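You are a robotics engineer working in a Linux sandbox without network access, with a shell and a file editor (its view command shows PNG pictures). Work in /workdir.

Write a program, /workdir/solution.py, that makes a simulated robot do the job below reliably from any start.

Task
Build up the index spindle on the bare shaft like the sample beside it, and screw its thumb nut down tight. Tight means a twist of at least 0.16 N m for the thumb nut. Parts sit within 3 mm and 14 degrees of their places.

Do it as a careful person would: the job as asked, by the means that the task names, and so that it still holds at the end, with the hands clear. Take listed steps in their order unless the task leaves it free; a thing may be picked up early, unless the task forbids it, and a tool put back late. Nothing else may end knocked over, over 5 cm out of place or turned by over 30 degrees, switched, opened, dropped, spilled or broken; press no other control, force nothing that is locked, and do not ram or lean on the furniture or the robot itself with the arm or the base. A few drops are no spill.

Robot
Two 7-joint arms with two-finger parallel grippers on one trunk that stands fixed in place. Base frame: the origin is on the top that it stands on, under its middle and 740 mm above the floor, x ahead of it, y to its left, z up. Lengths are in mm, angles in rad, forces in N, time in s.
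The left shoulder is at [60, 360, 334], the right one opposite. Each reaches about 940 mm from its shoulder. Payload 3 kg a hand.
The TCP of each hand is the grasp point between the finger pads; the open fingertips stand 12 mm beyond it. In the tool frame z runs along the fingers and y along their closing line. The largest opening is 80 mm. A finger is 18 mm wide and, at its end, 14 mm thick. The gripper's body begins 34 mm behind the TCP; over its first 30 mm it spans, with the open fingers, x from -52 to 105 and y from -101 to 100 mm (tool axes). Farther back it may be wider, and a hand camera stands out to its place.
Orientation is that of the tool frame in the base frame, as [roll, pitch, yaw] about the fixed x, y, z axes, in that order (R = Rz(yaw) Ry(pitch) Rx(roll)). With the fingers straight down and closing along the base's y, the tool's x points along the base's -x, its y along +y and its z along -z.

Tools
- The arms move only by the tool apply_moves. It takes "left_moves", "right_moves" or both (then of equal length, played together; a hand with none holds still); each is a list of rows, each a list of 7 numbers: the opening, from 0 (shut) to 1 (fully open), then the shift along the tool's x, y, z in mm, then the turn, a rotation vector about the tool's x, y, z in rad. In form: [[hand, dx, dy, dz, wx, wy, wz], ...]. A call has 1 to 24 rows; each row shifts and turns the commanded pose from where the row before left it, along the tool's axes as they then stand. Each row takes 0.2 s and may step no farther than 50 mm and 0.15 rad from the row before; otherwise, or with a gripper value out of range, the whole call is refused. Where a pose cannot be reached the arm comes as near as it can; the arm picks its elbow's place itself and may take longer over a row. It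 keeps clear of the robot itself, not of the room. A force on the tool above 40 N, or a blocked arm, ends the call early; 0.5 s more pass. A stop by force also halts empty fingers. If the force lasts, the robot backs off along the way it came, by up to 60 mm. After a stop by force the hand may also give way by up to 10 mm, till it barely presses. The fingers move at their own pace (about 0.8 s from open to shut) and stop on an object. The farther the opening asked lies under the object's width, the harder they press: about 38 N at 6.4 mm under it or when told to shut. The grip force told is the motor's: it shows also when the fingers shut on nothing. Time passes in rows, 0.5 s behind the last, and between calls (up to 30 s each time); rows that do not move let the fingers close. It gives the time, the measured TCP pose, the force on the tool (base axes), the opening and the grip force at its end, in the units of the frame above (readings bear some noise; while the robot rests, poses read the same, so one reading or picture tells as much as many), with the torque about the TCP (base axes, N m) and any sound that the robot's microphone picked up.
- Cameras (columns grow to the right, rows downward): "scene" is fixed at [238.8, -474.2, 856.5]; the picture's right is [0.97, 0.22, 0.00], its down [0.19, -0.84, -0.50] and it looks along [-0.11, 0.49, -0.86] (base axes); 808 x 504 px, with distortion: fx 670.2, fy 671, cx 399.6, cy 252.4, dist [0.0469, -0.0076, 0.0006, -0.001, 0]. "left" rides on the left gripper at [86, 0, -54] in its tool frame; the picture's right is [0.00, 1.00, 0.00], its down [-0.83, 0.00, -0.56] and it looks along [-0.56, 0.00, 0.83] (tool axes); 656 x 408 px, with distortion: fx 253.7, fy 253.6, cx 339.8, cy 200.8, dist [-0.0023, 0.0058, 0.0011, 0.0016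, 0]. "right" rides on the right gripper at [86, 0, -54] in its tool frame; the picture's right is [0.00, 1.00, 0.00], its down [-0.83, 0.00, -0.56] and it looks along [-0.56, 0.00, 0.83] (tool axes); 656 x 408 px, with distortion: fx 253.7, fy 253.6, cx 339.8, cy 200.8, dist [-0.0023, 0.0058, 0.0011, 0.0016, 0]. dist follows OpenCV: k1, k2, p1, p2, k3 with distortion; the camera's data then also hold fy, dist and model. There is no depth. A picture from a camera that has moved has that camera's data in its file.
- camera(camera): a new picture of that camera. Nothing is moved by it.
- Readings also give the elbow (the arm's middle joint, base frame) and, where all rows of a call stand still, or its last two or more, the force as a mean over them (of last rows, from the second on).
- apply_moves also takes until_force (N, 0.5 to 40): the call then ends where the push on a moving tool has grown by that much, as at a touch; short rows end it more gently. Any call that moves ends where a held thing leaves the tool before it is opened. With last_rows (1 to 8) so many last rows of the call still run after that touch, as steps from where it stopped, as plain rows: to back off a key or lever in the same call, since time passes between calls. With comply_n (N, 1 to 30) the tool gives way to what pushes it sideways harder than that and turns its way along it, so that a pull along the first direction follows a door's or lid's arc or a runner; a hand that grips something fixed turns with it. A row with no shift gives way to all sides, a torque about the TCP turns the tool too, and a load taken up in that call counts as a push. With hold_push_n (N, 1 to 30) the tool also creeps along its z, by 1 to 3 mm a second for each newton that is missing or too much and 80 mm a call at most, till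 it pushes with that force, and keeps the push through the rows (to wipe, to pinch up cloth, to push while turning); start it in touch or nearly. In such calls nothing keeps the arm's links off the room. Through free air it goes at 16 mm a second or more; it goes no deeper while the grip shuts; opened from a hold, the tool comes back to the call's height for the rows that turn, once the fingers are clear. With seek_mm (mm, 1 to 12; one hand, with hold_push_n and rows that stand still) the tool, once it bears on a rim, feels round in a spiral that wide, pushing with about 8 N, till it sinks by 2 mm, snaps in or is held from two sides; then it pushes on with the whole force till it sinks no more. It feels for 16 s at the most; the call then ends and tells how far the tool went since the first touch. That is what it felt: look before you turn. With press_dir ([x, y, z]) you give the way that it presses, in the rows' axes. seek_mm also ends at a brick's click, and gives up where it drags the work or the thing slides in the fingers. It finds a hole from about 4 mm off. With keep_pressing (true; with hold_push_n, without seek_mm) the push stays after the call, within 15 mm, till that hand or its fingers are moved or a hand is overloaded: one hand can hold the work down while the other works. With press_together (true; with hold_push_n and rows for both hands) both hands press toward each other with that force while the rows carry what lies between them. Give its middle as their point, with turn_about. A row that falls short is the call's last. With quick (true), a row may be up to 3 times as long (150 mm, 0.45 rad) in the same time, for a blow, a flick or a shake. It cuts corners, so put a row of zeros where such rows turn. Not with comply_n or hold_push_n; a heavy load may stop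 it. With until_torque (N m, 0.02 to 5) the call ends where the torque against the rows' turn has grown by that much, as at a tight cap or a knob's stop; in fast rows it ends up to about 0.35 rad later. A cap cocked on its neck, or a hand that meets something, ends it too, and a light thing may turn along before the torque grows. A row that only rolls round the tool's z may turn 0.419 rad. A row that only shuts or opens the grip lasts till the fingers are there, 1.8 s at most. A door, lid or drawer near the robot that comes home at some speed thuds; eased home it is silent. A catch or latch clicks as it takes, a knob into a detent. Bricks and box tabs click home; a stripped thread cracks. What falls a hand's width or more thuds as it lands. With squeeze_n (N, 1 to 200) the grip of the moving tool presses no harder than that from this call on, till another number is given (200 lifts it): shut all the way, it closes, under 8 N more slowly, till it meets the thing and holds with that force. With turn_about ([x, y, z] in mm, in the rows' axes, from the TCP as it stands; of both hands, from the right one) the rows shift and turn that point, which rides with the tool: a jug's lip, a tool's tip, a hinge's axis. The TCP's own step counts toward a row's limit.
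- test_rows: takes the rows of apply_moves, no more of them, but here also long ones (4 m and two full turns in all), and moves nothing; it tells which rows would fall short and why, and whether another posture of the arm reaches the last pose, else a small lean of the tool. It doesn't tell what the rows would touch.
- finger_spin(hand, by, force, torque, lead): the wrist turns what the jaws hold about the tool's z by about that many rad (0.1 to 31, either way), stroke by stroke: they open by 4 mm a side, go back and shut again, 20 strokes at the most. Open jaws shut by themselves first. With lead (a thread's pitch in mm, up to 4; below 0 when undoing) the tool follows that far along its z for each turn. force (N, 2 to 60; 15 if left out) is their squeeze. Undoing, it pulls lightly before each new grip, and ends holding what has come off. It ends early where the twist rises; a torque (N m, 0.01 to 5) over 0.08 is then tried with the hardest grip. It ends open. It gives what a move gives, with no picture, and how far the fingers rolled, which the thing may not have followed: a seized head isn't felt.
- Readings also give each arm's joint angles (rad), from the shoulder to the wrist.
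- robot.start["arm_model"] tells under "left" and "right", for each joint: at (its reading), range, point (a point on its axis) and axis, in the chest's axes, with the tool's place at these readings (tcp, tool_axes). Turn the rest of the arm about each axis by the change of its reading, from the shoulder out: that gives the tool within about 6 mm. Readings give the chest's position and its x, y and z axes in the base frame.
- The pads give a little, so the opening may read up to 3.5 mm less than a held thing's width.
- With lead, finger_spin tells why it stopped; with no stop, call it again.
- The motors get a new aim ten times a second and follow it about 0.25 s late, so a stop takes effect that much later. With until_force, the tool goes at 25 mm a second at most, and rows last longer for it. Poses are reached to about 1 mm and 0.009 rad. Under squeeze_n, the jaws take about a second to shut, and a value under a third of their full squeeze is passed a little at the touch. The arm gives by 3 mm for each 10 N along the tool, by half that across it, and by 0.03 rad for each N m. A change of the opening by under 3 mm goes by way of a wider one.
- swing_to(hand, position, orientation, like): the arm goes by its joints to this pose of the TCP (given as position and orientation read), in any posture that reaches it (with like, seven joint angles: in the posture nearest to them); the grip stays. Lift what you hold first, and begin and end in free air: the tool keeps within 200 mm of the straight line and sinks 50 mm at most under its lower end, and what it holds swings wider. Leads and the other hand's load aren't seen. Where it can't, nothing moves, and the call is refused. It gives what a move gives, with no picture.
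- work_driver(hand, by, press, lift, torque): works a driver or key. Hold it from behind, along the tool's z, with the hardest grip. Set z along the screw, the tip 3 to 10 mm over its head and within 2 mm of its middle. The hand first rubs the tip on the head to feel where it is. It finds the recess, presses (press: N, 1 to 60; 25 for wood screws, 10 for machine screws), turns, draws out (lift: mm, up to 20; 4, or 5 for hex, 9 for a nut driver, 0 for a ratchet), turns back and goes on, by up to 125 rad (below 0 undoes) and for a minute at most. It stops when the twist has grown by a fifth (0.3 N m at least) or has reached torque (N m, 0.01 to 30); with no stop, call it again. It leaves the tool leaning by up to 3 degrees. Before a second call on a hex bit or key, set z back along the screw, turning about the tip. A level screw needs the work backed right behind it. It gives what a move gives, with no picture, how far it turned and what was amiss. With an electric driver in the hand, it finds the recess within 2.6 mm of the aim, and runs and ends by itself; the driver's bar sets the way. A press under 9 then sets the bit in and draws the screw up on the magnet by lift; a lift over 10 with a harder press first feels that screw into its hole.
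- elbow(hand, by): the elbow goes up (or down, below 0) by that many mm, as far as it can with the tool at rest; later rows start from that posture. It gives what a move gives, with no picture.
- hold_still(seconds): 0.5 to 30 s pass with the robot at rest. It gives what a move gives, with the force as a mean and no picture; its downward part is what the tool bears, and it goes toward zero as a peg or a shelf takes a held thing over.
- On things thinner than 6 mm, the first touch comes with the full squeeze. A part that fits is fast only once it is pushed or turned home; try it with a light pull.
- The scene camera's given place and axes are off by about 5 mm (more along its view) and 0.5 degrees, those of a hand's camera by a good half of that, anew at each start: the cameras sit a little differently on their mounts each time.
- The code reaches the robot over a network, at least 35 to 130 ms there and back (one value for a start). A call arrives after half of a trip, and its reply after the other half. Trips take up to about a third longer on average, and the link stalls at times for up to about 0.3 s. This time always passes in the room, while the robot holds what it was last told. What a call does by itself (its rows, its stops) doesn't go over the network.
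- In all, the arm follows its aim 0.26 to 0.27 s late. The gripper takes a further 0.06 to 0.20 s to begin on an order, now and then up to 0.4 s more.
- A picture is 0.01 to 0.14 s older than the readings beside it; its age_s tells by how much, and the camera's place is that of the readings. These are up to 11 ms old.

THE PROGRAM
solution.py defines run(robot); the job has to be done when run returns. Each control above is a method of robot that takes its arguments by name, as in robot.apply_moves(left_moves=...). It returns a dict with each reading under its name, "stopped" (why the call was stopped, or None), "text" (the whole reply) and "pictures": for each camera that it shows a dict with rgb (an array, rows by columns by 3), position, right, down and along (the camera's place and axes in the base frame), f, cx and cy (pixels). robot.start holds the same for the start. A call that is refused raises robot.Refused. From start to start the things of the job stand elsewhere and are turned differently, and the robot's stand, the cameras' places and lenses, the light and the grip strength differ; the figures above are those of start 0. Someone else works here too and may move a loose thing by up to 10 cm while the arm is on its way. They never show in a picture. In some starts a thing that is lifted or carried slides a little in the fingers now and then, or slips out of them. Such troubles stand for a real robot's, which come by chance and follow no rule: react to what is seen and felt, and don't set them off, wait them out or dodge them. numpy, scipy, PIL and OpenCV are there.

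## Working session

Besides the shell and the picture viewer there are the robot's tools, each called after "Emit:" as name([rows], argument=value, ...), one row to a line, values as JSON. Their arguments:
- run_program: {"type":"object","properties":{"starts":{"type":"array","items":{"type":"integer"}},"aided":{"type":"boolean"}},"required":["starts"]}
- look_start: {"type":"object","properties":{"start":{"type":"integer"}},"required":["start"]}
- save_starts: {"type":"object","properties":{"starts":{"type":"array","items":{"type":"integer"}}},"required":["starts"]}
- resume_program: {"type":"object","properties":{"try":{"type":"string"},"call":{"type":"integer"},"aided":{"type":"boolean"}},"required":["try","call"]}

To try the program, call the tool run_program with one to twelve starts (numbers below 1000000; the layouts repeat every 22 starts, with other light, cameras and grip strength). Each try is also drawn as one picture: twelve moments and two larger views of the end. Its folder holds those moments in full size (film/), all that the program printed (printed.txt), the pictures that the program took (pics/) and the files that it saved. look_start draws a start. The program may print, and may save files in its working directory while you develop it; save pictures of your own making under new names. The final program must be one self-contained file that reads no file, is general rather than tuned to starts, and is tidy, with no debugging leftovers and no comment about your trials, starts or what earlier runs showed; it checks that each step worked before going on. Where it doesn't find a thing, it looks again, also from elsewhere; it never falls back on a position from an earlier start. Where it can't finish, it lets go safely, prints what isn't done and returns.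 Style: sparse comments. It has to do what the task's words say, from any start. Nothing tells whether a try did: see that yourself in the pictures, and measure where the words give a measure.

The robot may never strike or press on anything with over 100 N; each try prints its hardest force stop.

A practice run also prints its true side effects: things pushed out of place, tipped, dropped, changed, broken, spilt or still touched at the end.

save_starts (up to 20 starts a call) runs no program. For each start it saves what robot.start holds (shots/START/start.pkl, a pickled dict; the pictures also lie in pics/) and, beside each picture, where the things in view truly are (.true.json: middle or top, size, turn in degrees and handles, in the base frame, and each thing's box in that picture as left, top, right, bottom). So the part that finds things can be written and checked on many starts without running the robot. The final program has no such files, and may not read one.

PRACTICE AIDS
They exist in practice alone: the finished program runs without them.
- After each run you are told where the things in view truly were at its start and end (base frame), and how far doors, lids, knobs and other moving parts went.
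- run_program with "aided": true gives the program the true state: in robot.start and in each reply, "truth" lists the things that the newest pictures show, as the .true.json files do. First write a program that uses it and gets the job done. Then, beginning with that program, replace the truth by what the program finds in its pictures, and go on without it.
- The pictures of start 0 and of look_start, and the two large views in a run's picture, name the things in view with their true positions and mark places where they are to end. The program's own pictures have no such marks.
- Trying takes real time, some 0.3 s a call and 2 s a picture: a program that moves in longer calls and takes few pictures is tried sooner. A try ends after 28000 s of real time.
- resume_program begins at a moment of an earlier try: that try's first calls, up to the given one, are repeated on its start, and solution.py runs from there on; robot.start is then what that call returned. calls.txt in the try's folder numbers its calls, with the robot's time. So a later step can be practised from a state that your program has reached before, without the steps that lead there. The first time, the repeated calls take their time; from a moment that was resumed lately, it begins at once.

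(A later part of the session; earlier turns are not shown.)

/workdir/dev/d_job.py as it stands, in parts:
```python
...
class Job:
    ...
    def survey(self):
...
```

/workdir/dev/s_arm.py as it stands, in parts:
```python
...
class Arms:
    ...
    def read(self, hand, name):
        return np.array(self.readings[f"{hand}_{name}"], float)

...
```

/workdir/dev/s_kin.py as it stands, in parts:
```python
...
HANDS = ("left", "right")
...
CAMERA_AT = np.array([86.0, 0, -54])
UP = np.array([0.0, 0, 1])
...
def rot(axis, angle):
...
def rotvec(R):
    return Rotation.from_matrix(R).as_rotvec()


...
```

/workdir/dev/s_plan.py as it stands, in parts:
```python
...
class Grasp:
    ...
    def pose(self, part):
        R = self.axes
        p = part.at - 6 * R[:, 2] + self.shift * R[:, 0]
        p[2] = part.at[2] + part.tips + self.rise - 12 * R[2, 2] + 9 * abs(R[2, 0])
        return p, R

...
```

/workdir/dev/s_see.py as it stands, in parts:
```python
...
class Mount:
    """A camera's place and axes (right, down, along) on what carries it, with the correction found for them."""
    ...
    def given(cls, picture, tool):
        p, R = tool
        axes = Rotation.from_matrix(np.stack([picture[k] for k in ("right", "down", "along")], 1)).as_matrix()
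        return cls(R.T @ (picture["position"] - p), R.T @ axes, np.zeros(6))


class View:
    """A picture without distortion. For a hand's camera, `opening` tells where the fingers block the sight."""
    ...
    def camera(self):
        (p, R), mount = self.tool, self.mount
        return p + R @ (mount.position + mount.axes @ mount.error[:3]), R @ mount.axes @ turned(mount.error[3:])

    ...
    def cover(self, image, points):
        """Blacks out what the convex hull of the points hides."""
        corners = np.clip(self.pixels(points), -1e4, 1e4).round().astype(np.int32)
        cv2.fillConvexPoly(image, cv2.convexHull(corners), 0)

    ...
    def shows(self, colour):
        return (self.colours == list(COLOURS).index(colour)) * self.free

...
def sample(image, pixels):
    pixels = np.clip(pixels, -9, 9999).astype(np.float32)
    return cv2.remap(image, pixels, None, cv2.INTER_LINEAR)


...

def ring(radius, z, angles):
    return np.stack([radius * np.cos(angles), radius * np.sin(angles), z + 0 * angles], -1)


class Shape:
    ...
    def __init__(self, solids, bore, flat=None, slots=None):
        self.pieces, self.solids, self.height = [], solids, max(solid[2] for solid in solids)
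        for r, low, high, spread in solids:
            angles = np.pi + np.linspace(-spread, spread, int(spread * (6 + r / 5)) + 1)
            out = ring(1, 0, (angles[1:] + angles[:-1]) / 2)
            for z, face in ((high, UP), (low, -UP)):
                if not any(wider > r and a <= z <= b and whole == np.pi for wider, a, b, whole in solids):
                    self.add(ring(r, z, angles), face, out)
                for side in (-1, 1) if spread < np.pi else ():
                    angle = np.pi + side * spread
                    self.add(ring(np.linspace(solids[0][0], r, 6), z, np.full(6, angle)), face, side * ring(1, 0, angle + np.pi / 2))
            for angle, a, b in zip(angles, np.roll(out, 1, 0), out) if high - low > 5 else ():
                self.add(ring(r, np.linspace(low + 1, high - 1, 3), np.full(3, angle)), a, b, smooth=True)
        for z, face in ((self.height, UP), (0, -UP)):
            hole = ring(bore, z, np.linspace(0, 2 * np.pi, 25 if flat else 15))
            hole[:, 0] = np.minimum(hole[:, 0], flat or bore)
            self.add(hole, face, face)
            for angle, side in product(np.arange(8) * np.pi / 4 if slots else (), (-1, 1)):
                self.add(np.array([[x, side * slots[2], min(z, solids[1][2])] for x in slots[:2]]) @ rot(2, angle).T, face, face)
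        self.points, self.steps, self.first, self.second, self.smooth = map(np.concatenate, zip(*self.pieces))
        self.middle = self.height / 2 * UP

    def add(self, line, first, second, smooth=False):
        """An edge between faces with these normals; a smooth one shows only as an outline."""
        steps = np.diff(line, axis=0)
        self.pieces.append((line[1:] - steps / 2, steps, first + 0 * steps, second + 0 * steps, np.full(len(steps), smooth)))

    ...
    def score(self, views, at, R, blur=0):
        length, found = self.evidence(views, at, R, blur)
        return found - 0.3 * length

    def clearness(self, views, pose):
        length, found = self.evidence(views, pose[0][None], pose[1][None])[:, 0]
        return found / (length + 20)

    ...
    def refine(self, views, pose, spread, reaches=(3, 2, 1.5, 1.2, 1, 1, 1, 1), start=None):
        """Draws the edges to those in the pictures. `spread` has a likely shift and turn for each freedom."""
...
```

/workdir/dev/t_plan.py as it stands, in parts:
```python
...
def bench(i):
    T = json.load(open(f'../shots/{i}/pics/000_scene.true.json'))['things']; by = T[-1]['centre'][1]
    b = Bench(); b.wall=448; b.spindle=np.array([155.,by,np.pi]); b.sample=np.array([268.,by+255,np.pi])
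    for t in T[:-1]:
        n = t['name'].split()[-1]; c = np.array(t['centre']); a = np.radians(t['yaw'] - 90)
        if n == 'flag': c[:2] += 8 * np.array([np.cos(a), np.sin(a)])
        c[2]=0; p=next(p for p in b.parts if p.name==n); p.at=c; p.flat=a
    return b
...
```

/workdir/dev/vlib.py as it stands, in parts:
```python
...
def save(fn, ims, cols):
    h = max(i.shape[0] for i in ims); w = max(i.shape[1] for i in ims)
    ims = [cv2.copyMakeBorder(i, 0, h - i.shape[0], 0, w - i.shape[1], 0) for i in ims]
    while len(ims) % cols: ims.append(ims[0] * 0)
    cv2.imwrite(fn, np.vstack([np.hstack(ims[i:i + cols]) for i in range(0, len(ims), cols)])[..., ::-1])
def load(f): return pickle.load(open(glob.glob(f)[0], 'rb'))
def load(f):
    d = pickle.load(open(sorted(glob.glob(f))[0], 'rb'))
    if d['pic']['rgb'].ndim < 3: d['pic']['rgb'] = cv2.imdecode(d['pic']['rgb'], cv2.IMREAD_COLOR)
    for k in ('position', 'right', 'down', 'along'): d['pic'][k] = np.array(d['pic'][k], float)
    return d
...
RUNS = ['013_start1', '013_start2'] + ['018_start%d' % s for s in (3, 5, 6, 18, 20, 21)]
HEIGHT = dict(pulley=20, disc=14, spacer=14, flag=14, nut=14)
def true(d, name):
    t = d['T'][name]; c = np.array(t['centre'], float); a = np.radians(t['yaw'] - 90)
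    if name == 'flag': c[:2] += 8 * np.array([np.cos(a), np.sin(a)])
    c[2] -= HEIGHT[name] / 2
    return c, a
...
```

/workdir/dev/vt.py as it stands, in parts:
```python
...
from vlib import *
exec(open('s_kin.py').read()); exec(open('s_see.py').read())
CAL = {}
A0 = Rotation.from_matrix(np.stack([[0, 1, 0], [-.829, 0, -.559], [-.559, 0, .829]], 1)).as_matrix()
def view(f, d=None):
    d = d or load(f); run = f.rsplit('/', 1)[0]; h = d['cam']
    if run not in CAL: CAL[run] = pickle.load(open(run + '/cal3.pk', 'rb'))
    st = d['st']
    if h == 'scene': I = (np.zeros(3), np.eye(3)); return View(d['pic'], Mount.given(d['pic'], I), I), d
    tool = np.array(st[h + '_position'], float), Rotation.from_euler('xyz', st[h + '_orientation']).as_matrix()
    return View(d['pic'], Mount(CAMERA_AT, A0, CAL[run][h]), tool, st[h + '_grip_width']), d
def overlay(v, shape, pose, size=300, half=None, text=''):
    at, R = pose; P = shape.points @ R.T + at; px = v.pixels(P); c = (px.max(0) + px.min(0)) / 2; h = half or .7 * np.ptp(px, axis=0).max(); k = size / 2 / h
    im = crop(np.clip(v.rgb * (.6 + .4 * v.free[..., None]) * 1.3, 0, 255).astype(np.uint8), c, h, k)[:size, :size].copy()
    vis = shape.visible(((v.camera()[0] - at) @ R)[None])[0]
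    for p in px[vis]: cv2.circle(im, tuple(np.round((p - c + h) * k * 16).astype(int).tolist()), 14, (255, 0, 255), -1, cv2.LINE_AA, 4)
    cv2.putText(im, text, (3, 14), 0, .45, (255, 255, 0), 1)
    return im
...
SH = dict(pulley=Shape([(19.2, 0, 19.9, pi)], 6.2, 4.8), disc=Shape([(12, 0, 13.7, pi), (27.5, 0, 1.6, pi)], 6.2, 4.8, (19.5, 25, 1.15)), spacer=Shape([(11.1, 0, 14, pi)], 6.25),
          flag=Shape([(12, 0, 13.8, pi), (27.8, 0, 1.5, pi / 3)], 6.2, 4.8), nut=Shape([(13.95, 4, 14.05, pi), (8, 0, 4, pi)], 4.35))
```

View /tmp/a.png

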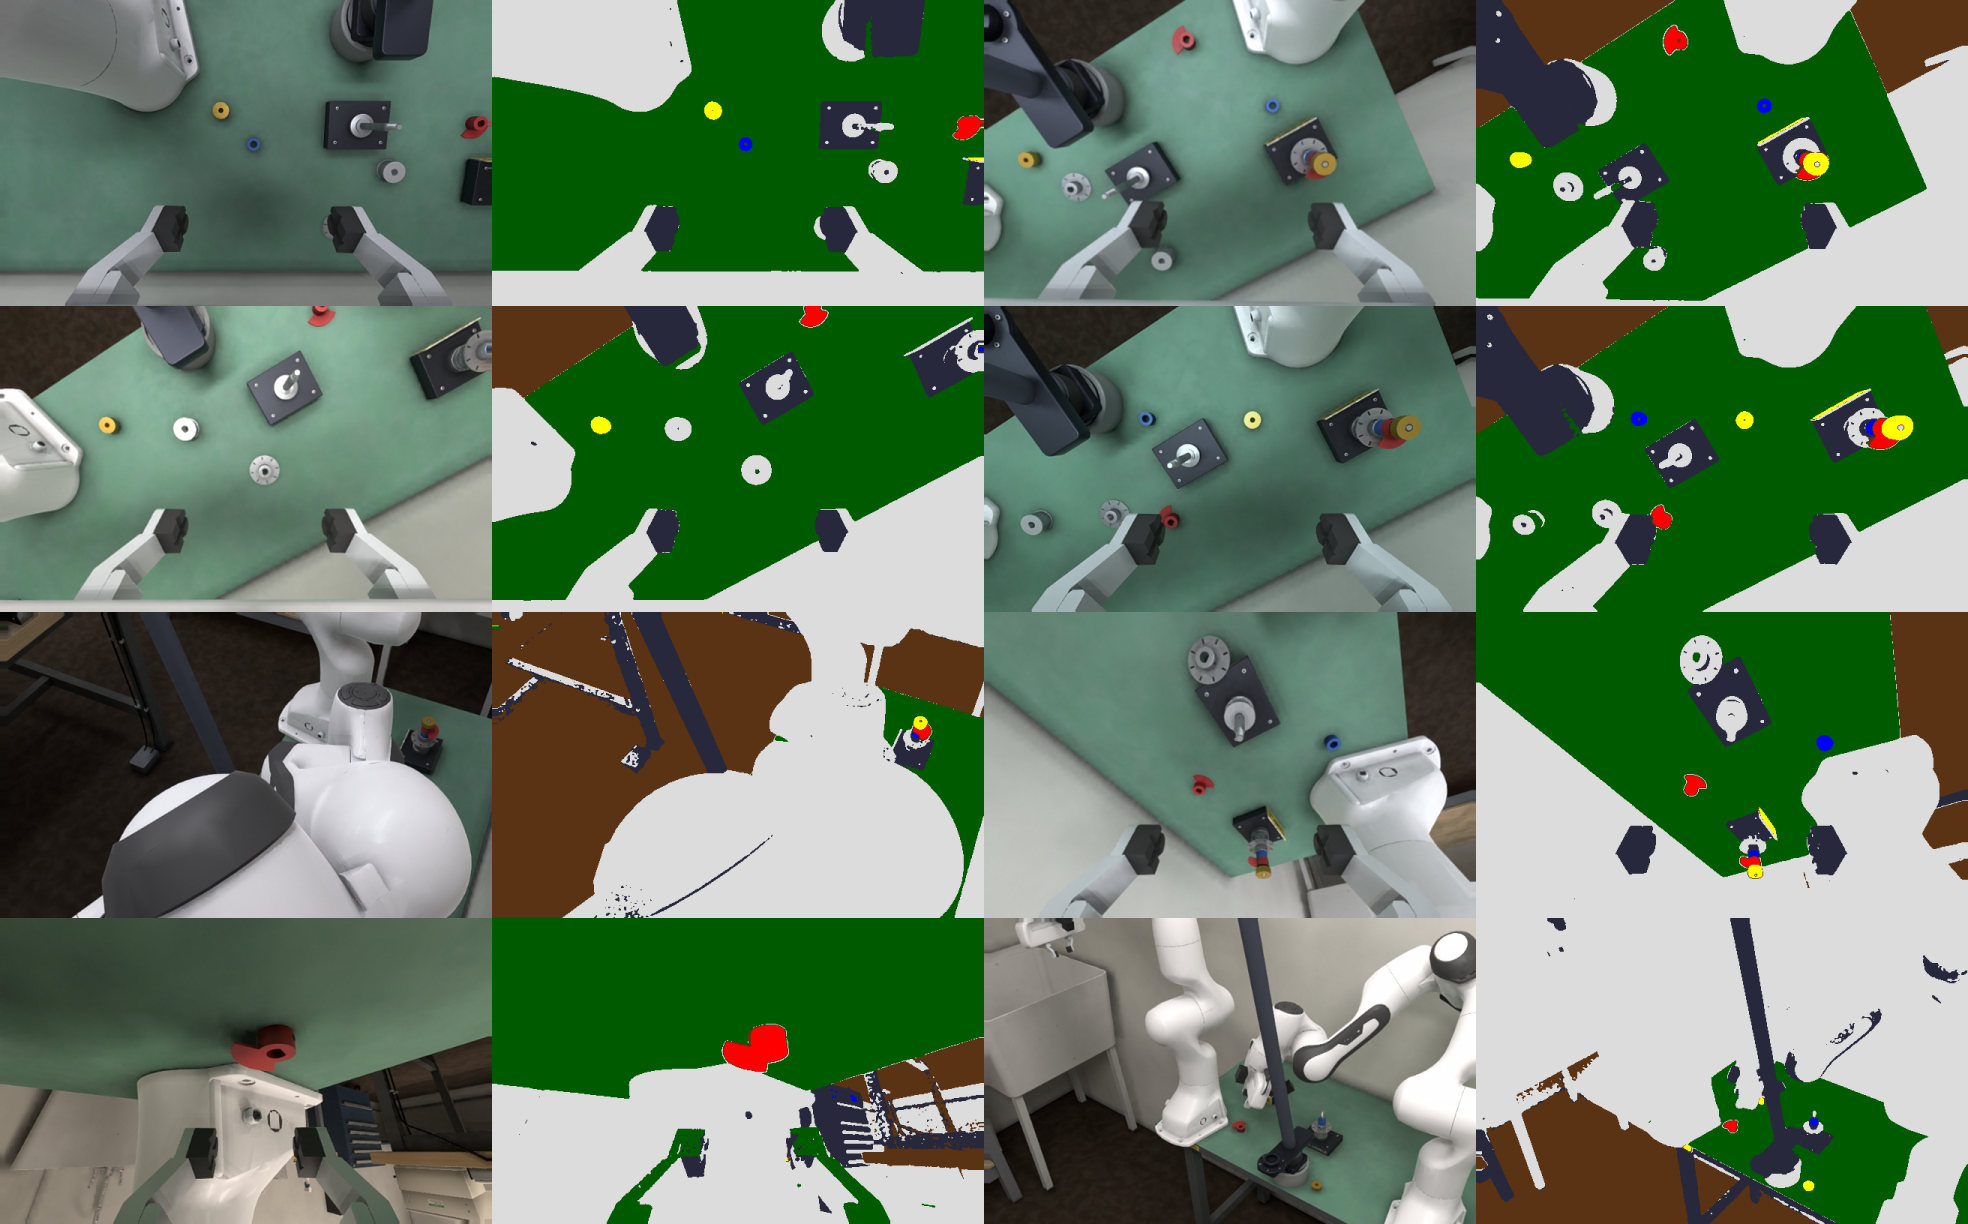

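```bash
cd /workdir/dev; python3 - <<'E'
s=open('s_see.py').read()
s=s.replace("        self.middle = self.height / 2 * UP\n","        self.middle = (self.points.min(0) + self.points.max(0)) / 2\n")
s+='''
    def best(self, views, at, R, spread, blur, count):
        """Refines the most promising of many poses and gives the best."""
        chunks = np.array_split(np.arange(len(at)), len(at) // 400 + 1)
        scores = np.concatenate([self.score(views, at[k], R[k], blur) for k in chunks])
        poses = []
        for _ in range(count):
            k = np.argmax(scores)
            poses.append(self.refine(views, (at[k], R[k]), spread, (1.5 * blur, blur, 0.7 * blur + 0.3, 1.2, 1, 1)))
            alike = R[:, :, ::2 if self.keyed else 3][..., ::-1] * R[k][:, ::2 if self.keyed else 3][..., ::-1]
            scores[(np.linalg.norm(at - at[k], axis=1) < 3) & ((R * R[k]).sum(1)[:, 0 if self.keyed else 2::2].min(1) > 0.97)] -= 1e3
        best = poses[np.argmax(self.score(views, *map(np.array, zip(*poses))))]
        return self.refine(views, best, spread)

    def search(self, views, spot, levels, rng, tipped):
        """The pose of a part that shows round the spot and rests on one of the levels, upright or in any way."""
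        n = 5000 if tipped else 700
        tilt = np.where(rng.random(n) < 0.5, rng.choice([np.pi / 2, np.pi], n), np.arccos(rng.uniform(-1, 1, n))) * tipped
        R = rot(2, rng.uniform(0, 2 * np.pi, n)) @ rot(1, tilt) @ rot(2, rng.uniform(0, 2 * np.pi, n))
        height = rng.choice(levels, n) - (R[:, 2] @ (self.points - self.middle).T).min(1)
        eye = views[0].camera()[0]
        middle = eye + np.outer((height - eye[2]) / (spot[2] - eye[2]), spot - eye) + rng.normal(size=(n, 3)) * (3, 3, 0)
        blur = np.clip(round(2 * views[0].K[0, 0] / np.linalg.norm(spot - eye)), 1, 4)
        return self.best(views, middle - R @ self.middle, R, ANY_WAY if tipped else UPRIGHT, blur, 30 if tipped else 8)
'''
s=s.replace("            alike = R[:, :, ::2 if self.keyed else 3][..., ::-1] * R[k][:, ::2 if self.keyed else 3][..., ::-1]\n","")
s=s.replace("        self.pieces, self.solids, self.height = [], solids, max(solid[2] for solid in solids)\n","        self.pieces, self.solids, self.keyed = [], solids, flat is not None\n        self.height = max(solid[2] for solid in solids)\n")
s=s.replace('''def ring(radius''','''UPRIGHT = np.diag([3, 3, 0, 0, 0, 0.3])[[0, 1, 5]]
ANY_WAY = np.diag([3, 3, 1.5, 0.25, 0.25, 0.3])


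def ring(radius''')
s+='''

# ---------------------------------------------------------------- finding things

SCREWS = np.array([[28, 38, 23.8], [28, -38, 23.8], [-28, -38, 23.8], [-28, 38, 23.8]])


def grid(low, high, z, step):
    x, y = np.mgrid[low[0]:high[0] + step / 2:step, low[1]:high[1] + step / 2:step]
    return np.dstack([x, y, np.full_like(x, z)])


def bench_grid(z, step):
    return grid((-100.0, -520.0), (520.0, 520.0), z, step)


def placed(points, place):
    return points @ rot(2, place[2]).T + (*place[:2], 0)


def screw_likeness(view, points):
    """How much each point of a level grid looks like a bright screw head on a black plate."""
    step, pixels = points[1, 0, 0] - points[0, 0, 0], view.pixels(points)
    r = step * np.hypot(*np.mgrid[-int(6 / step):int(6 / step) + 1, -int(6 / step):int(6 / step) + 1])
    grey = np.pad(sample(view.rgb.mean(2), pixels), len(r) // 2, "edge")
    likeness = cv2.matchTemplate(grey, np.exp(-((r - 2) / 1.4) ** 2).astype(np.float32), cv2.TM_CCOEFF_NORMED)
    black = cv2.blur(sample(view.shows("black").astype(np.float32), pixels), (int(16 / step) | 1,) * 2)
    return likeness * (black > 0.5) * (cv2.blur(sample(view.shows("grey").astype(np.float32), pixels), r.shape) > 0.03)


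def find_plates(views):
    """The places (x, y, turn) of the black base plates, known by their screws."""
    points = bench_grid(SCREWS[0, 2], 1.0)
    seen = np.max([screw_likeness(view, points) for view in views], 0)
    seen = cv2.GaussianBlur(cv2.dilate((seen > 0.7).astype(np.float32), np.ones((5, 5))), (0, 0), 2)
    turns = np.pi + np.radians(np.arange(-90, 90, 2))
    votes = np.array([sum(np.roll(seen, -corner.round().astype(int)[:2], (0, 1)) for corner in placed(SCREWS, (0, 0, turn)))[::2, ::2]
                      for turn in turns])
    plates = []
    while votes.max() > 2.1:
        k, i, j = np.unravel_index(votes.argmax(), votes.shape)
        plates.append(np.array([*points[2 * i, 2 * j, :2], turns[k]]))
        votes[:, np.linalg.norm(points[::2, ::2, :2] - plates[-1][:2], axis=2) < 80] = 0
    return plates


def screw_pixels(view, plate, reach):
    """The numbers and the pixels of those screws of a plate that show within `reach` mm of where they are expected."""
    found = []
    for n, screw in enumerate(placed(SCREWS, plate)):
        points = grid(screw - reach - 8, screw + reach + 8, screw[2], 0.4)
        likeness, points = screw_likeness(view, points)[20:-20, 20:-20], points[20:-20, 20:-20]
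        peak = np.linalg.norm(points - points.reshape(-1, 3)[likeness.argmax()], axis=2) < 2
        if likeness.max() > 0.75:
            weight = peak * np.maximum(likeness - 0.9 * likeness.max(), 0)
            found.append((n, view.pixels((points * weight[..., None]).sum((0, 1)) / weight.sum())))
    return found


def adjust(views, plate, reach, mount=None):
    """The plate's place by its screws in the views; with a mount, that is corrected too. None if too few show."""
    sightings = [(view, n, pixel) for view in views for n, pixel in screw_pixels(view, plate, reach)]
    if len(sightings) < (10 if mount else 2):
        return None
    likely = np.array([3, 3, 0.05, 2, 2, 4, 0.005, 0.005, 0.005])[:9 if mount else 3]

    def misses(x):
        if mount:
            mount.error = x[3:] * likely[3:]
        screws = placed(SCREWS, plate + x[:3] * likely[:3])
        return np.concatenate([view.pixels(screws[n]) - pixel for view, n, pixel in sightings] + [0.15 * x])

    x = least_squares(misses, np.zeros(len(likely)), loss="soft_l1", f_scale=0.3).x
    return plate + x[:3] * likely[:3] if np.median(abs(misses(x))) < 0.6 else None


def find_wall(views):
    """How far ahead the mat ends, if that is seen."""
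    points = bench_grid(0.0, 2.0)
    mat, wall = (sum(sample(view.shows(colour), view.pixels(points)).sum(1) for view in views) for colour in ("mat", "grey"))
    ends = np.flatnonzero((mat[:-4] > 60) & (mat[4:] < 0.1 * mat[:-4]) & (wall[4:] > 60))
    return points[ends[-1], 0, 0] if len(ends) else None


def spots_of(view, mask, radius):
    """The middles of the patches of about this radius (mm) in the mask, as points a little above the bench."""
    points = bench_grid(9.0, 2.0)
    flat = sample(mask.astype(np.float32), view.pixels(points))
    patch = cv2.GaussianBlur(flat, (0, 0), 0.3 * radius) - cv2.GaussianBlur(flat, (0, 0), 0.7 * radius)
    peaks = (patch == ndimage.maximum_filter(patch, int(radius))) & (patch > 0.15)
    return points[peaks][np.argsort(-patch[peaks])[:4]]
'''
open('s_see.py','w').write(s)
E
cat > v6.py <<'E'
from vt import *
import vt
for run in RUNS:
    fs = sorted(glob.glob(f'../runs/{run}/p*survey.pkl')); vs = [view(f)[0] for f in fs]
    for v in vs: v.mount.error = np.zeros(6)
    t = time.time(); pl = find_plates(vs); print(run, [np.r_[p[:2], np.degrees(p[2])] for p in pl], 'wall', find_wall(vs), '%.1fs' % (time.time() - t))
    plate = min(pl, key=lambda p: p[0])
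    for hand in HANDS:
        fs = sorted(glob.glob(f'../runs/{run}/p*cal{hand}.pkl')); vs = [view(f)[0] for f in fs]
        if not vs: continue
        m = Mount(CAMERA_AT, A0, np.zeros(6))
        for v in vs: v.mount = m
        t = time.time(); b = adjust(vs, plate, 9, m); line = ''
        for f in sorted(glob.glob(f'../runs/{run}/p*_near.pkl')):
            v, d = view(f)
            if d['cam'] != hand or b is None: continue
            v.mount = m; r = adjust([v], b, 4); line += ' %d%s' % (len(screw_pixels(v, b, 4)), None if r is None else np.r_[r[:2] - d['T']['base']['centre'][:2], np.degrees(r[2] - pi)].round(1))
        print('   ', hand, len(vs), b, m.error[:3] - CAL[f'../runs/{run}'][hand][:3], '%.1fs' % (time.time() - t), line)
for s in range(0, 40):
    d = pickle.load(open(f'../shots/{s}/start.pkl', 'rb')); vs = []
    for h in HANDS:
        tool = np.array(d[h + '_position'], float), Rotation.from_euler('xyz', d[h + '_orientation']).as_matrix()
        vs.append(View(d['pictures'][h], Mount.given(d['pictures'][h], tool), tool, 80))
    print(find_wall(vs), end=' ')
E
python3 v6.py
```

```text
013_start1 [array([156.,   2., 180.]), array([256., 260., 180.])] wall 444.0 2.4s
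    left 4 [154.81   0.14   3.15] [-0.92  0.23 -0.23] 2.2s  3[ 0.1 -0.   0.5] 3[-0.4 -0.1  0.5] 3[ 0.2 -0.2  0.4]
    right 4 [155.02  -0.17   3.13] [ 1.45 -0.61 -0.12] 1.3s  3[-0.  -0.1 -0.6]
013_start2 [array([152.,  50., 180.]), array([252., 312., 180.])] wall 444.0 2.2s
    left 4 [154.84  50.05   3.15] [-1.19 -0.44  0.01] 1.7s  3[-0.2  0.3  0.2] 3[-0.1 -0.2  0.3]
    right 4 [154.98  49.87   3.14] [-0.55  0.28  0.31] 1.9s  3[-0.   0.3  0.1] 3[-0.1  0.1  0.1] 3[ 0.2 -0.1  0.1]
018_start3 [array([152., 102., 180.]), array([252., 364., 180.])] wall 446.0 2.2s
    left 4 [154.9  100.07   3.14] [ 0.3  -0.24 -0.02] 1.5s  3[ 0.1  0.  -0.1]
    right 4 [154.9   99.87   3.14] [-0.39 -0.55 -0.02] 2.4s  4[-0.1  0.  -0.2] 3[-0.1  0.1 -0.2] 3[-0.  -0.1 -0.2] 2[-0.1 -0.1 -0.2]
018_start5 [array([152.,   2., 180.]), array([252., 260., 180.])] wall 442.0 1.9s
    left 4 [154.78  -0.18   3.14] [ 0.08 -0.39 -0.1 ] 1.5s  3[-0.2  0.5 -0.3] 3[-0.  -0.1 -0.2]
    right 4 [154.99  -0.     3.15] [-2.32 -0.31  0.12] 1.1s 
018_start6 [array([154., 100., 180.]), array([252., 352., 180.])] wall 438.0 1.8s
    left 4 [155.07  99.91   3.14] [ 0.74 -0.64 -0.43] 1.0s 
    right 4 [155.05  99.96   3.14] [0.36 0.44 0.07] 2.7s  4[-0.1 -0.2 -0.1] 3[ 0.1  0.1 -0.1] 2[ 0.2 -0.2 -0.1] 2[ 0.   0.3 -0.2] 2[ 0.3 -0.  -0.1]
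018_start18 [array([152.,   0., 180.]), array([252., 260., 180.])] wall 446.0 2.2s
    left 4 [155.03  -0.08   3.14] [-0.54 -0.71 -0.2 ] 1.9s  3[ 0.3 -0.1 -0.1] 3[ 0.1  0.3 -0. ]
    right 4 [155.06  -0.     3.15] [-0.61  0.56 -0.05] 1.4s  3[-0.3  0.1  0.4]
018_start20 [array([152., 102., 180.]), array([252., 366., 180.])] wall 444.0 2.5s
    left 4 [154.83  99.91   3.14] [ 0.16 -0.09  0.01] 1.0s 
    right 4 [155.04 100.     3.14] [ 0.21 -0.42  0.06] 1.5s  3[ 0.2 -0.1 -0.4] 3[-0.1 -0.2 -0.3]
018_start21 [array([154., 100., 180.]), array([254., 360., 180.])] wall 442.0 2.5s
    left 4 [154.77  99.97   3.14] [ 0.02 -0.16  0.  ] 1.1s 
    right 4 [154.92 100.05   3.14] [ 0.18 -0.1   0.07] 1.3s  3[-0.4  0.3 -0.1]
446.0 446.0 444.0 448.0 444.0 446.0 446.0 448.0 446.0 444.0 446.0 446.0 450.0 446.0 448.0 450.0 440.0 444.0 444.0 446.0 440.0 444.0 446.0 446.0 446.0 444.0 446.0 440.0 448.0 446.0 446.0 446.0 448.0 448.0 446.0 446.0 448.0 450.0 446.0 446.0 
```

```bash
cd /workdir/dev; cat >> vt.py <<'E'
COL = dict(pulley='grey', disc='grey', spacer='blue', flag='red', nut='yellow'); RAD = dict(pulley=19, disc=27, spacer=12, flag=19, nut=14)
def drum(x, y, r, lo, hi): a = np.arange(12) * pi / 6; return np.vstack([ring(r, lo, a), ring(r, hi, a)]) + (x, y, 0)
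def masked(v, d, name):
    m = v.shows(COL[name]); by = d['T']['base']['centre'][1]
    hulls = [drum(155, by, 21, 20, 38), drum(155, by, 9, 20, 114), drum(255, by + 260, 32, 20, 114), np.array(list(product((210, 298), (by + 206, by + 314), (0, 22)))), drum(0, 0, 53, 0, 66)]
    hulls += [drum(*true(d, n)[0][:2], 3 + max(s[0] for s in SH[n].solids), true(d, n)[0][2], true(d, n)[0][2] + HEIGHT[n]) for n in HEIGHT if n in d['T'] and 30 < true(d, n)[0][2] < 100 and np.hypot(*(true(d, n)[0][:2] - (155, by))) < 5]
    for h in hulls:
        if ((h - v.camera()[0]) @ v.camera()[1][:, 2]).min() > 10: v.cover(m, h)
    return m
E
cat > v7.py <<'E'
from vt import *
import collections
rng = np.random.default_rng(0); R_ = collections.defaultdict(list); ims = []
for run in RUNS[int(sys.argv[1])::2]:
  for f in sorted(glob.glob(f'../runs/{run}/p*survey.pkl') + glob.glob(f'../runs/{run}/p*hover.pkl') + glob.glob(f'../runs/{run}/p*after.pkl')):
    v, d = view(f); shown = {t['name'].split()[-1] for t in d['st']['truth']}
    for name in HEIGHT:
        if name not in d['T']: continue
        at, a = true(d, name); px = v.pixels(at + ring(RAD[name], 5, np.arange(12) * pi / 6))[None]
        inview = name in shown and at[2] < 2 and not d['T'][name]['tilt'] and sample(v.free, px).min() > 0; got = False
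        for spot in spots_of(v, masked(v, d, name), RAD[name]):
            if spot[0] > 435: continue
            t = time.time(); pose = SH[name].search([v], spot, [0], rng, False); c = SH[name].clearness([v], pose); e = np.linalg.norm(pose[0] - at); dist = np.linalg.norm(v.camera()[0] - at)
            da = abs(np.degrees(rotvec(pose[1] @ rot(2, -a))[2])) * SH[name].keyed
            if e < 5 and inview:
                R_[name, 'near' if dist < 200 else 'far'].append((c, e, da, time.time() - t)); got = True
                if c < .5 or da > 8 and dist < 200: ims.append(overlay(v, SH[name], pose, 200, text='T %s %.2f %d %d' % (name, c, dist, da)))
            elif e > 5:
                R_[name, 'false'].append((c, 0, 0, 0))
                if c > .5: ims.append(overlay(v, SH[name], pose, 200, text='F %s %.2f' % (name, c)))
        if inview and not got: print('missed', f, name); ims.append(overlay(v, SH[name], (at, rot(2, a)), 200, text='missed'))
for k in sorted(R_): x = np.array(R_[k]); print(k, len(x), 'c', np.percentile(x[:, 0], [0, 5, 50, 95, 100]), 'e', np.percentile(x[:, 1], [50, 100]), 'yaw', np.percentile(x[:, 2], [50, 90, 100]), 't %.2f' % x[:, 3].mean())
save(f'/tmp/a{sys.argv[1]}.png', ims[:63], 9)
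E
time (OMP_NUM_THREADS=1 python3 v7.py 0 > /tmp/o1 & OMP_NUM_THREADS=1 python3 v7.py 1 > /tmp/o2; wait); cat /tmp/o1 /tmp/o2
```

```text
missed ../runs/018_start6/p000_survey.pkl nut
('disc', 'false') 106 c [-0.    0.02  0.19  0.35  0.42] e [0. 0.] yaw [0. 0. 0.] t 0.00
('disc', 'far') 11 c [0.51 0.56 0.89 1.06 1.06] e [0.7  3.29] yaw [  2.4  137.72 179.39] t 0.21
('disc', 'near') 9 c [0.93 0.93 1.02 1.21 1.21] e [0.36 0.82] yaw [ 0.43 18.48 89.61] t 0.22
('flag', 'false') 2 c [0.21 0.22 0.26 0.31 0.31] e [0. 0.] yaw [0. 0. 0.] t 0.00
('flag', 'far') 13 c [0.7  0.71 0.9  1.02 1.04] e [0.52 1.78] yaw [0.5  1.96 2.63] t 0.23
('flag', 'near') 7 c [0.82 0.84 0.92 0.98 0.98] e [0.26 0.68] yaw [0.26 0.84 1.32] t 0.27
('nut', 'false') 4 c [0.2  0.2  0.23 0.26 0.27] e [0. 0.] yaw [0. 0. 0.] t 0.00
('nut', 'far') 16 c [0.28 0.65 0.85 1.16 1.28] e [0.66 2.34] yaw [0. 0. 0.] t 0.17
('nut', 'near') 7 c [0.9  0.9  0.92 1.02 1.02] e [0.78 1.36] yaw [0. 0. 0.] t 0.25
('pulley', 'false') 122 c [-0.04  0.06  0.19  0.36  0.51] e [0. 0.] yaw [0. 0. 0.] t 0.00
('pulley', 'far') 11 c [0.87 0.91 1.05 1.31 1.32] e [0.85 1.29] yaw [ 6.62 17.88 22.08] t 0.29
('pulley', 'near') 7 c [0.84 0.92 1.13 1.2  1.2 ] e [0.61 1.12] yaw [3.51 4.88 5.56] t 0.28
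('spacer', 'far') 14 c [0.7  0.73 0.82 1.01 1.13] e [0.45 2.73] yaw [0. 0. 0.] t 0.14
('spacer', 'near') 10 c [0.82 0.82 0.89 1.06 1.12] e [0.72 1.05] yaw [0. 0. 0.] t 0.19
missed ../runs/018_start18/p004_survey.pkl nut
missed ../runs/018_start18/p014_pulley_hover.pkl pulley
('disc', 'false') 104 c [-0.04  0.    0.18  0.29  0.36] e [0. 0.] yaw [0. 0. 0.] t 0.00
('disc', 'far') 11 c [0.68 0.7  0.91 1.02 1.05] e [0.5  1.28] yaw [  2.27 134.35 135.42] t 0.20
('disc', 'near') 6 c [0.97 0.97 1.05 1.11 1.11] e [0.59 0.9 ] yaw [0.21 0.37 0.39] t 0.21
('flag', 'false') 1 c [0.47 0.47 0.47 0.47 0.47] e [0. 0.] yaw [0. 0. 0.] t 0.00
('flag', 'far') 15 c [0.73 0.75 0.86 0.93 0.95] e [0.44 1.55] yaw [0.37 1.94 3.08] t 0.20
('flag', 'near') 6 c [0.86 0.87 0.92 0.96 0.96] e [0.48 0.85] yaw [0.46 0.94 1.27] t 0.26
('nut', 'false') 1 c [0.18 0.18 0.18 0.18 0.18] e [0. 0.] yaw [0. 0. 0.] t 0.00
('nut', 'far') 21 c [0.57 0.7  0.85 0.97 1.19] e [0.71 2.87] yaw [0. 0. 0.] t 0.20
('nut', 'near') 1 c [1. 1. 1. 1. 1.] e [0.36 0.36] yaw [0. 0. 0.] t 0.30
('pulley', 'false') 113 c [-0.01  0.02  0.18  0.39  1.17] e [0. 0.] yaw [0. 0. 0.] t 0.00
('pulley', 'far') 8 c [0.93 0.93 1.04 1.11 1.12] e [0.8  1.33] yaw [ 7.99 21.53 21.81] t 0.28
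('pulley', 'near') 8 c [0.98 1.01 1.1  1.16 1.16] e [0.64 1.1 ] yaw [3.42 7.55 7.79] t 0.24
('spacer', 'false') 1 c [0.22 0.22 0.22 0.22 0.22] e [0. 0.] yaw [0. 0. 0.] t 0.00
('spacer', 'far') 16 c [0.7  0.71 0.83 1.   1.01] e [0.45 2.07] yaw [0. 0. 0.] t 0.17
('spacer', 'near') 3 c [0.87 0.89 0.98 1.02 1.02] e [0.44 0.63] yaw [0. 0. 0.] t 0.20
real	1m41.849s
user	2m48.394s
sys	0m4.578s
```

View /tmp/a0.png

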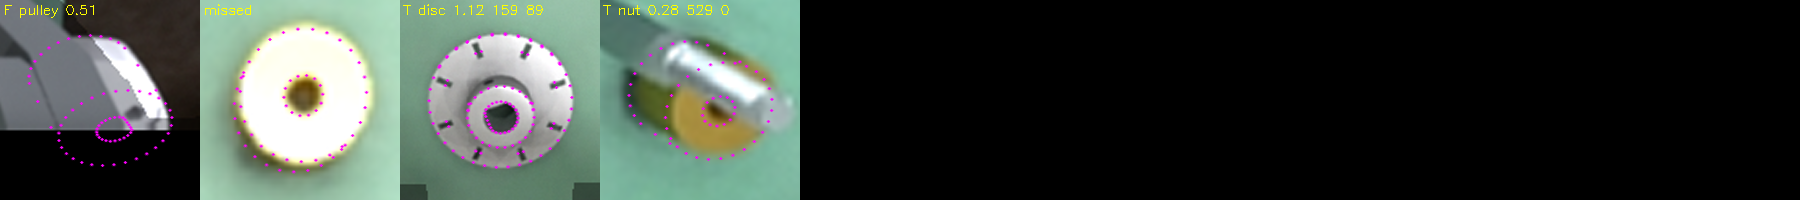

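```bash
cd /workdir/dev; python3 - <<'E'
s=open('s_see.py').read()
s=s.replace('''        best = poses[np.argmax(self.score(views, *map(np.array, zip(*poses))))]
        return self.refine(views, best, spread)
''','''        best = poses[np.argmax(self.score(views, *map(np.array, zip(*poses))))]
        return self.refine(views, self.best_turn(views, self.refine(views, best, spread)), spread / 4, (1, 1, 1))

    def best_turn(self, views, pose):
        """The pose turned about the part's own axis so that the flat of the bore fits best."""
        R = pose[1] @ rot(2, np.radians(np.arange(0, 360 if self.keyed else 1, 1.5)))
        scores = self.score(views, np.tile(pose[0], (len(R), 1)), R)
        return pose[0], R[np.argmax(ndimage.gaussian_filter1d(scores, 2, mode="wrap"))]
''')
s=s.replace('''            hole = ring(bore, z, np.linspace(0, 2 * np.pi, 25 if flat else 15))
            hole[:, 0] = np.minimum(hole[:, 0], flat or bore)
            self.add(hole, face, face)
''','''            corner = np.arccos((flat or bore) / bore)
            hole = ring(bore, z, np.linspace(corner, 2 * np.pi - corner, 17))
            self.add(np.vstack([hole, np.linspace(hole[-1], hole[0], 7)[1:]]) if flat else hole, face, face)
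''')
open('s_see.py','w').write(s)
E
cat > v8.py <<'E'
from vt import *
rng = np.random.default_rng(0)
for name in ('pulley', 'disc'):
  for f in sorted(glob.glob(f'../runs/01[38]*/p*{name}_hover.pkl') + glob.glob(f'../runs/01[38]*/p*{name}_shut.pkl')):
    v, d = view(f); at, a = true(d, name); at[2] = 0
    if d['T'][name]['tilt'] or np.linalg.norm(v.tool[0] - at) > 90: continue
    sh = SH[name]; p = sh.refine([v], (at, rot(2, a)), UPRIGHT); q = sh.best_turn([v], p); r = sh.refine([v], q, UPRIGHT / 4, (1, 1, 1))
    R = p[1] @ rot(2, np.radians(np.arange(0, 360, 1.5))); sc = ndimage.gaussian_filter1d(sh.score([v], np.tile(p[0], (len(R), 1)), R), 2, mode='wrap')
    print(f[8:], ['%.1f' % np.degrees(rotvec(x[1] @ rot(2, -a))[2]) for x in (p, q, r)], 'margin %.1f' % (max(sc[:8].max(), sc[-8:].max()) - sc[20:-20].max()))
E
python3 v8.py
```

```text
013_start1/p010_pulley_hover.pkl ['1.1', '2.6', '0.9'] margin 9.5
013_start1/p015_pulley_hover.pkl ['2.2', '-2.3', '-0.8'] margin 8.4
013_start1/p016_pulley_shut.pkl ['0.6', '-3.9', '-2.1'] margin 7.8
013_start2/p014_pulley_hover.pkl ['9.9', '-5.1', '-0.5'] margin 7.6
013_start2/p015_pulley_hover.pkl ['-6.4', '-0.4', '-3.8'] margin 6.4
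013_start2/p016_pulley_shut.pkl ['1.5', '-3.0', '-1.8'] margin 7.2
018_start18/p014_pulley_hover.pkl ['49.2', '148.2', '147.8'] margin -4.5
018_start18/p015_pulley_hover.pkl ['-2.7', '-1.2', '0.3'] margin 10.6
018_start18/p016_pulley_shut.pkl ['0.1', '0.1', '0.1'] margin 7.3
018_start20/p014_pulley_hover.pkl ['-3.7', '2.3', '1.6'] margin 4.5
018_start20/p015_pulley_shut.pkl ['-1.3', '0.2', '-0.2'] margin 3.1
018_start20/p019_pulley_hover.pkl ['3.1', '-1.4', '0.9'] margin 11.2
018_start20/p020_pulley_shut.pkl ['1.8', '1.8', '1.6'] margin 10.8
018_start21/p010_pulley_hover.pkl ['1.0', '2.5', '1.4'] margin 9.5
018_start21/p011_pulley_hover.pkl ['-3.2', '-4.7', '-2.3'] margin 10.2
018_start21/p012_pulley_shut.pkl ['0.8', '3.8', '2.6'] margin 8.1
018_start3/p010_pulley_hover.pkl ['2.6', '-0.4', '0.1'] margin 9.4
018_start3/p015_pulley_hover.pkl ['-2.7', '-1.2', '-2.2'] margin 11.6
018_start3/p016_pulley_shut.pkl ['-1.6', '-6.1', '-4.1'] margin 5.7
018_start5/p011_pulley_hover.pkl ['-2.3', '-8.3', '-6.7'] margin 4.0
018_start5/p012_pulley_shut.pkl ['0.8', '-2.2', '-1.9'] margin 4.9
018_start5/p020_pulley_hover.pkl ['-3.9', '0.6', '2.5'] margin 8.6
018_start5/p021_pulley_shut.pkl ['2.0', '0.5', '1.1'] margin 8.8
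018_start6/p010_pulley_hover.pkl ['2.1', '6.6', '4.7'] margin 8.2
018_start6/p011_pulley_shut.pkl ['-1.0', '-1.0', '-0.4'] margin 6.5
013_start1/p023_disc_hover.pkl ['0.7', '0.7', '0.7'] margin 11.7
013_start1/p024_disc_shut.pkl ['-0.2', '-0.2', '-0.2'] margin 8.3
013_start2/p023_disc_hover.pkl ['-0.2', '-0.2', '-0.2'] margin 12.2
013_start2/p024_disc_hover.pkl ['-0.2', '-0.2', '-0.2'] margin 15.7
013_start2/p025_disc_shut.pkl ['-0.1', '-0.1', '-0.1'] margin 10.4
018_start18/p023_disc_hover.pkl ['-0.4', '-0.4', '-0.4'] margin 9.5
018_start18/p024_disc_shut.pkl ['-0.4', '-0.4', '-0.4'] margin 10.1
018_start18/p028_disc_hover.pkl ['0.0', '0.0', '0.0'] margin 11.2
018_start18/p029_disc_shut.pkl ['-0.1', '-0.1', '-0.1'] margin 10.1
018_start20/p027_disc_hover.pkl ['0.3', '0.3', '0.3'] margin 16.9
018_start20/p028_disc_shut.pkl ['0.6', '0.6', '0.6'] margin 10.4
018_start21/p019_disc_hover.pkl ['0.3', '0.3', '0.3'] margin 3.7
018_start21/p020_disc_hover.pkl ['0.2', '0.2', '0.2'] margin 11.0
018_start21/p021_disc_shut.pkl ['-0.3', '-0.3', '-0.3'] margin 10.8
018_start3/p023_disc_hover.pkl ['-0.4', '-0.4', '-0.4'] margin 14.5
018_start3/p024_disc_hover.pkl ['-0.4', '-0.4', '-0.4'] margin 11.5
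018_start3/p025_disc_shut.pkl ['0.6', '0.6', '0.6'] margin 4.4
018_start3/p029_disc_hover.pkl ['-0.0', '-0.0', '-0.0'] margin 12.2
018_start3/p030_disc_shut.pkl ['-0.0', '-0.0', '-0.0'] margin 8.2
018_start5/p028_disc_hover.pkl ['-0.3', '-0.3', '-0.3'] margin 14.8
018_start5/p029_disc_shut.pkl ['-0.4', '-1.9', '-0.4'] margin 11.2
018_start6/p018_disc_hover.pkl ['-0.5', '-0.5', '-0.5'] margin 11.2
018_start6/p019_disc_hover.pkl ['-0.4', '-0.4', '-0.4'] margin 14.6
018_start6/p020_disc_shut.pkl ['-0.6', '-0.6', '-0.6'] margin 4.6
```

```bash
cd /workdir/dev; sed -i 's|spread / 4, (1, 1, 1))|spread, (1,) * 8)|' s_see.py; sed -i 's|UPRIGHT / 4, (1, 1, 1))|UPRIGHT, (1,) * 8)|; s/(.pulley., .disc.)/("pulley",)/' v8.py; python3 v8.py
```

```text
013_start1/p010_pulley_hover.pkl ['1.1', '2.6', '0.6'] margin 9.5
013_start1/p015_pulley_hover.pkl ['2.2', '-2.3', '0.5'] margin 8.4
013_start1/p016_pulley_shut.pkl ['0.6', '-3.9', '0.2'] margin 7.8
013_start2/p014_pulley_hover.pkl ['9.9', '-5.1', '-3.7'] margin 7.6
013_start2/p015_pulley_hover.pkl ['-6.4', '-0.4', '-0.1'] margin 6.4
013_start2/p016_pulley_shut.pkl ['1.5', '-3.0', '1.1'] margin 7.2
018_start18/p014_pulley_hover.pkl ['49.2', '148.2', '154.0'] margin -4.5
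018_start18/p015_pulley_hover.pkl ['-2.7', '-1.2', '-0.7'] margin 10.6
018_start18/p016_pulley_shut.pkl ['0.1', '0.1', '0.1'] margin 7.3
018_start20/p014_pulley_hover.pkl ['-3.7', '2.3', '1.4'] margin 4.5
018_start20/p015_pulley_shut.pkl ['-1.3', '0.2', '-1.3'] margin 3.1
018_start20/p019_pulley_hover.pkl ['3.1', '-1.4', '1.9'] margin 11.2
018_start20/p020_pulley_shut.pkl ['1.8', '1.8', '1.9'] margin 10.8
018_start21/p010_pulley_hover.pkl ['1.0', '2.5', '-2.6'] margin 9.5
018_start21/p011_pulley_hover.pkl ['-3.2', '-4.7', '-3.6'] margin 10.2
018_start21/p012_pulley_shut.pkl ['0.8', '3.8', '1.2'] margin 8.1
018_start3/p010_pulley_hover.pkl ['2.6', '-0.4', '2.4'] margin 9.4
018_start3/p015_pulley_hover.pkl ['-2.7', '-1.2', '-2.4'] margin 11.6
018_start3/p016_pulley_shut.pkl ['-1.6', '-6.1', '-4.6'] margin 5.7
018_start5/p011_pulley_hover.pkl ['-2.3', '-8.3', '2.1'] margin 4.0
018_start5/p012_pulley_shut.pkl ['0.8', '-2.2', '0.1'] margin 4.9
018_start5/p020_pulley_hover.pkl ['-3.9', '0.6', '3.9'] margin 8.6
018_start5/p021_pulley_shut.pkl ['2.0', '0.5', '2.1'] margin 8.8
018_start6/p010_pulley_hover.pkl ['2.1', '6.6', '-0.1'] margin 8.2
018_start6/p011_pulley_shut.pkl ['-1.0', '-1.0', '-1.1'] margin 6.5
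```

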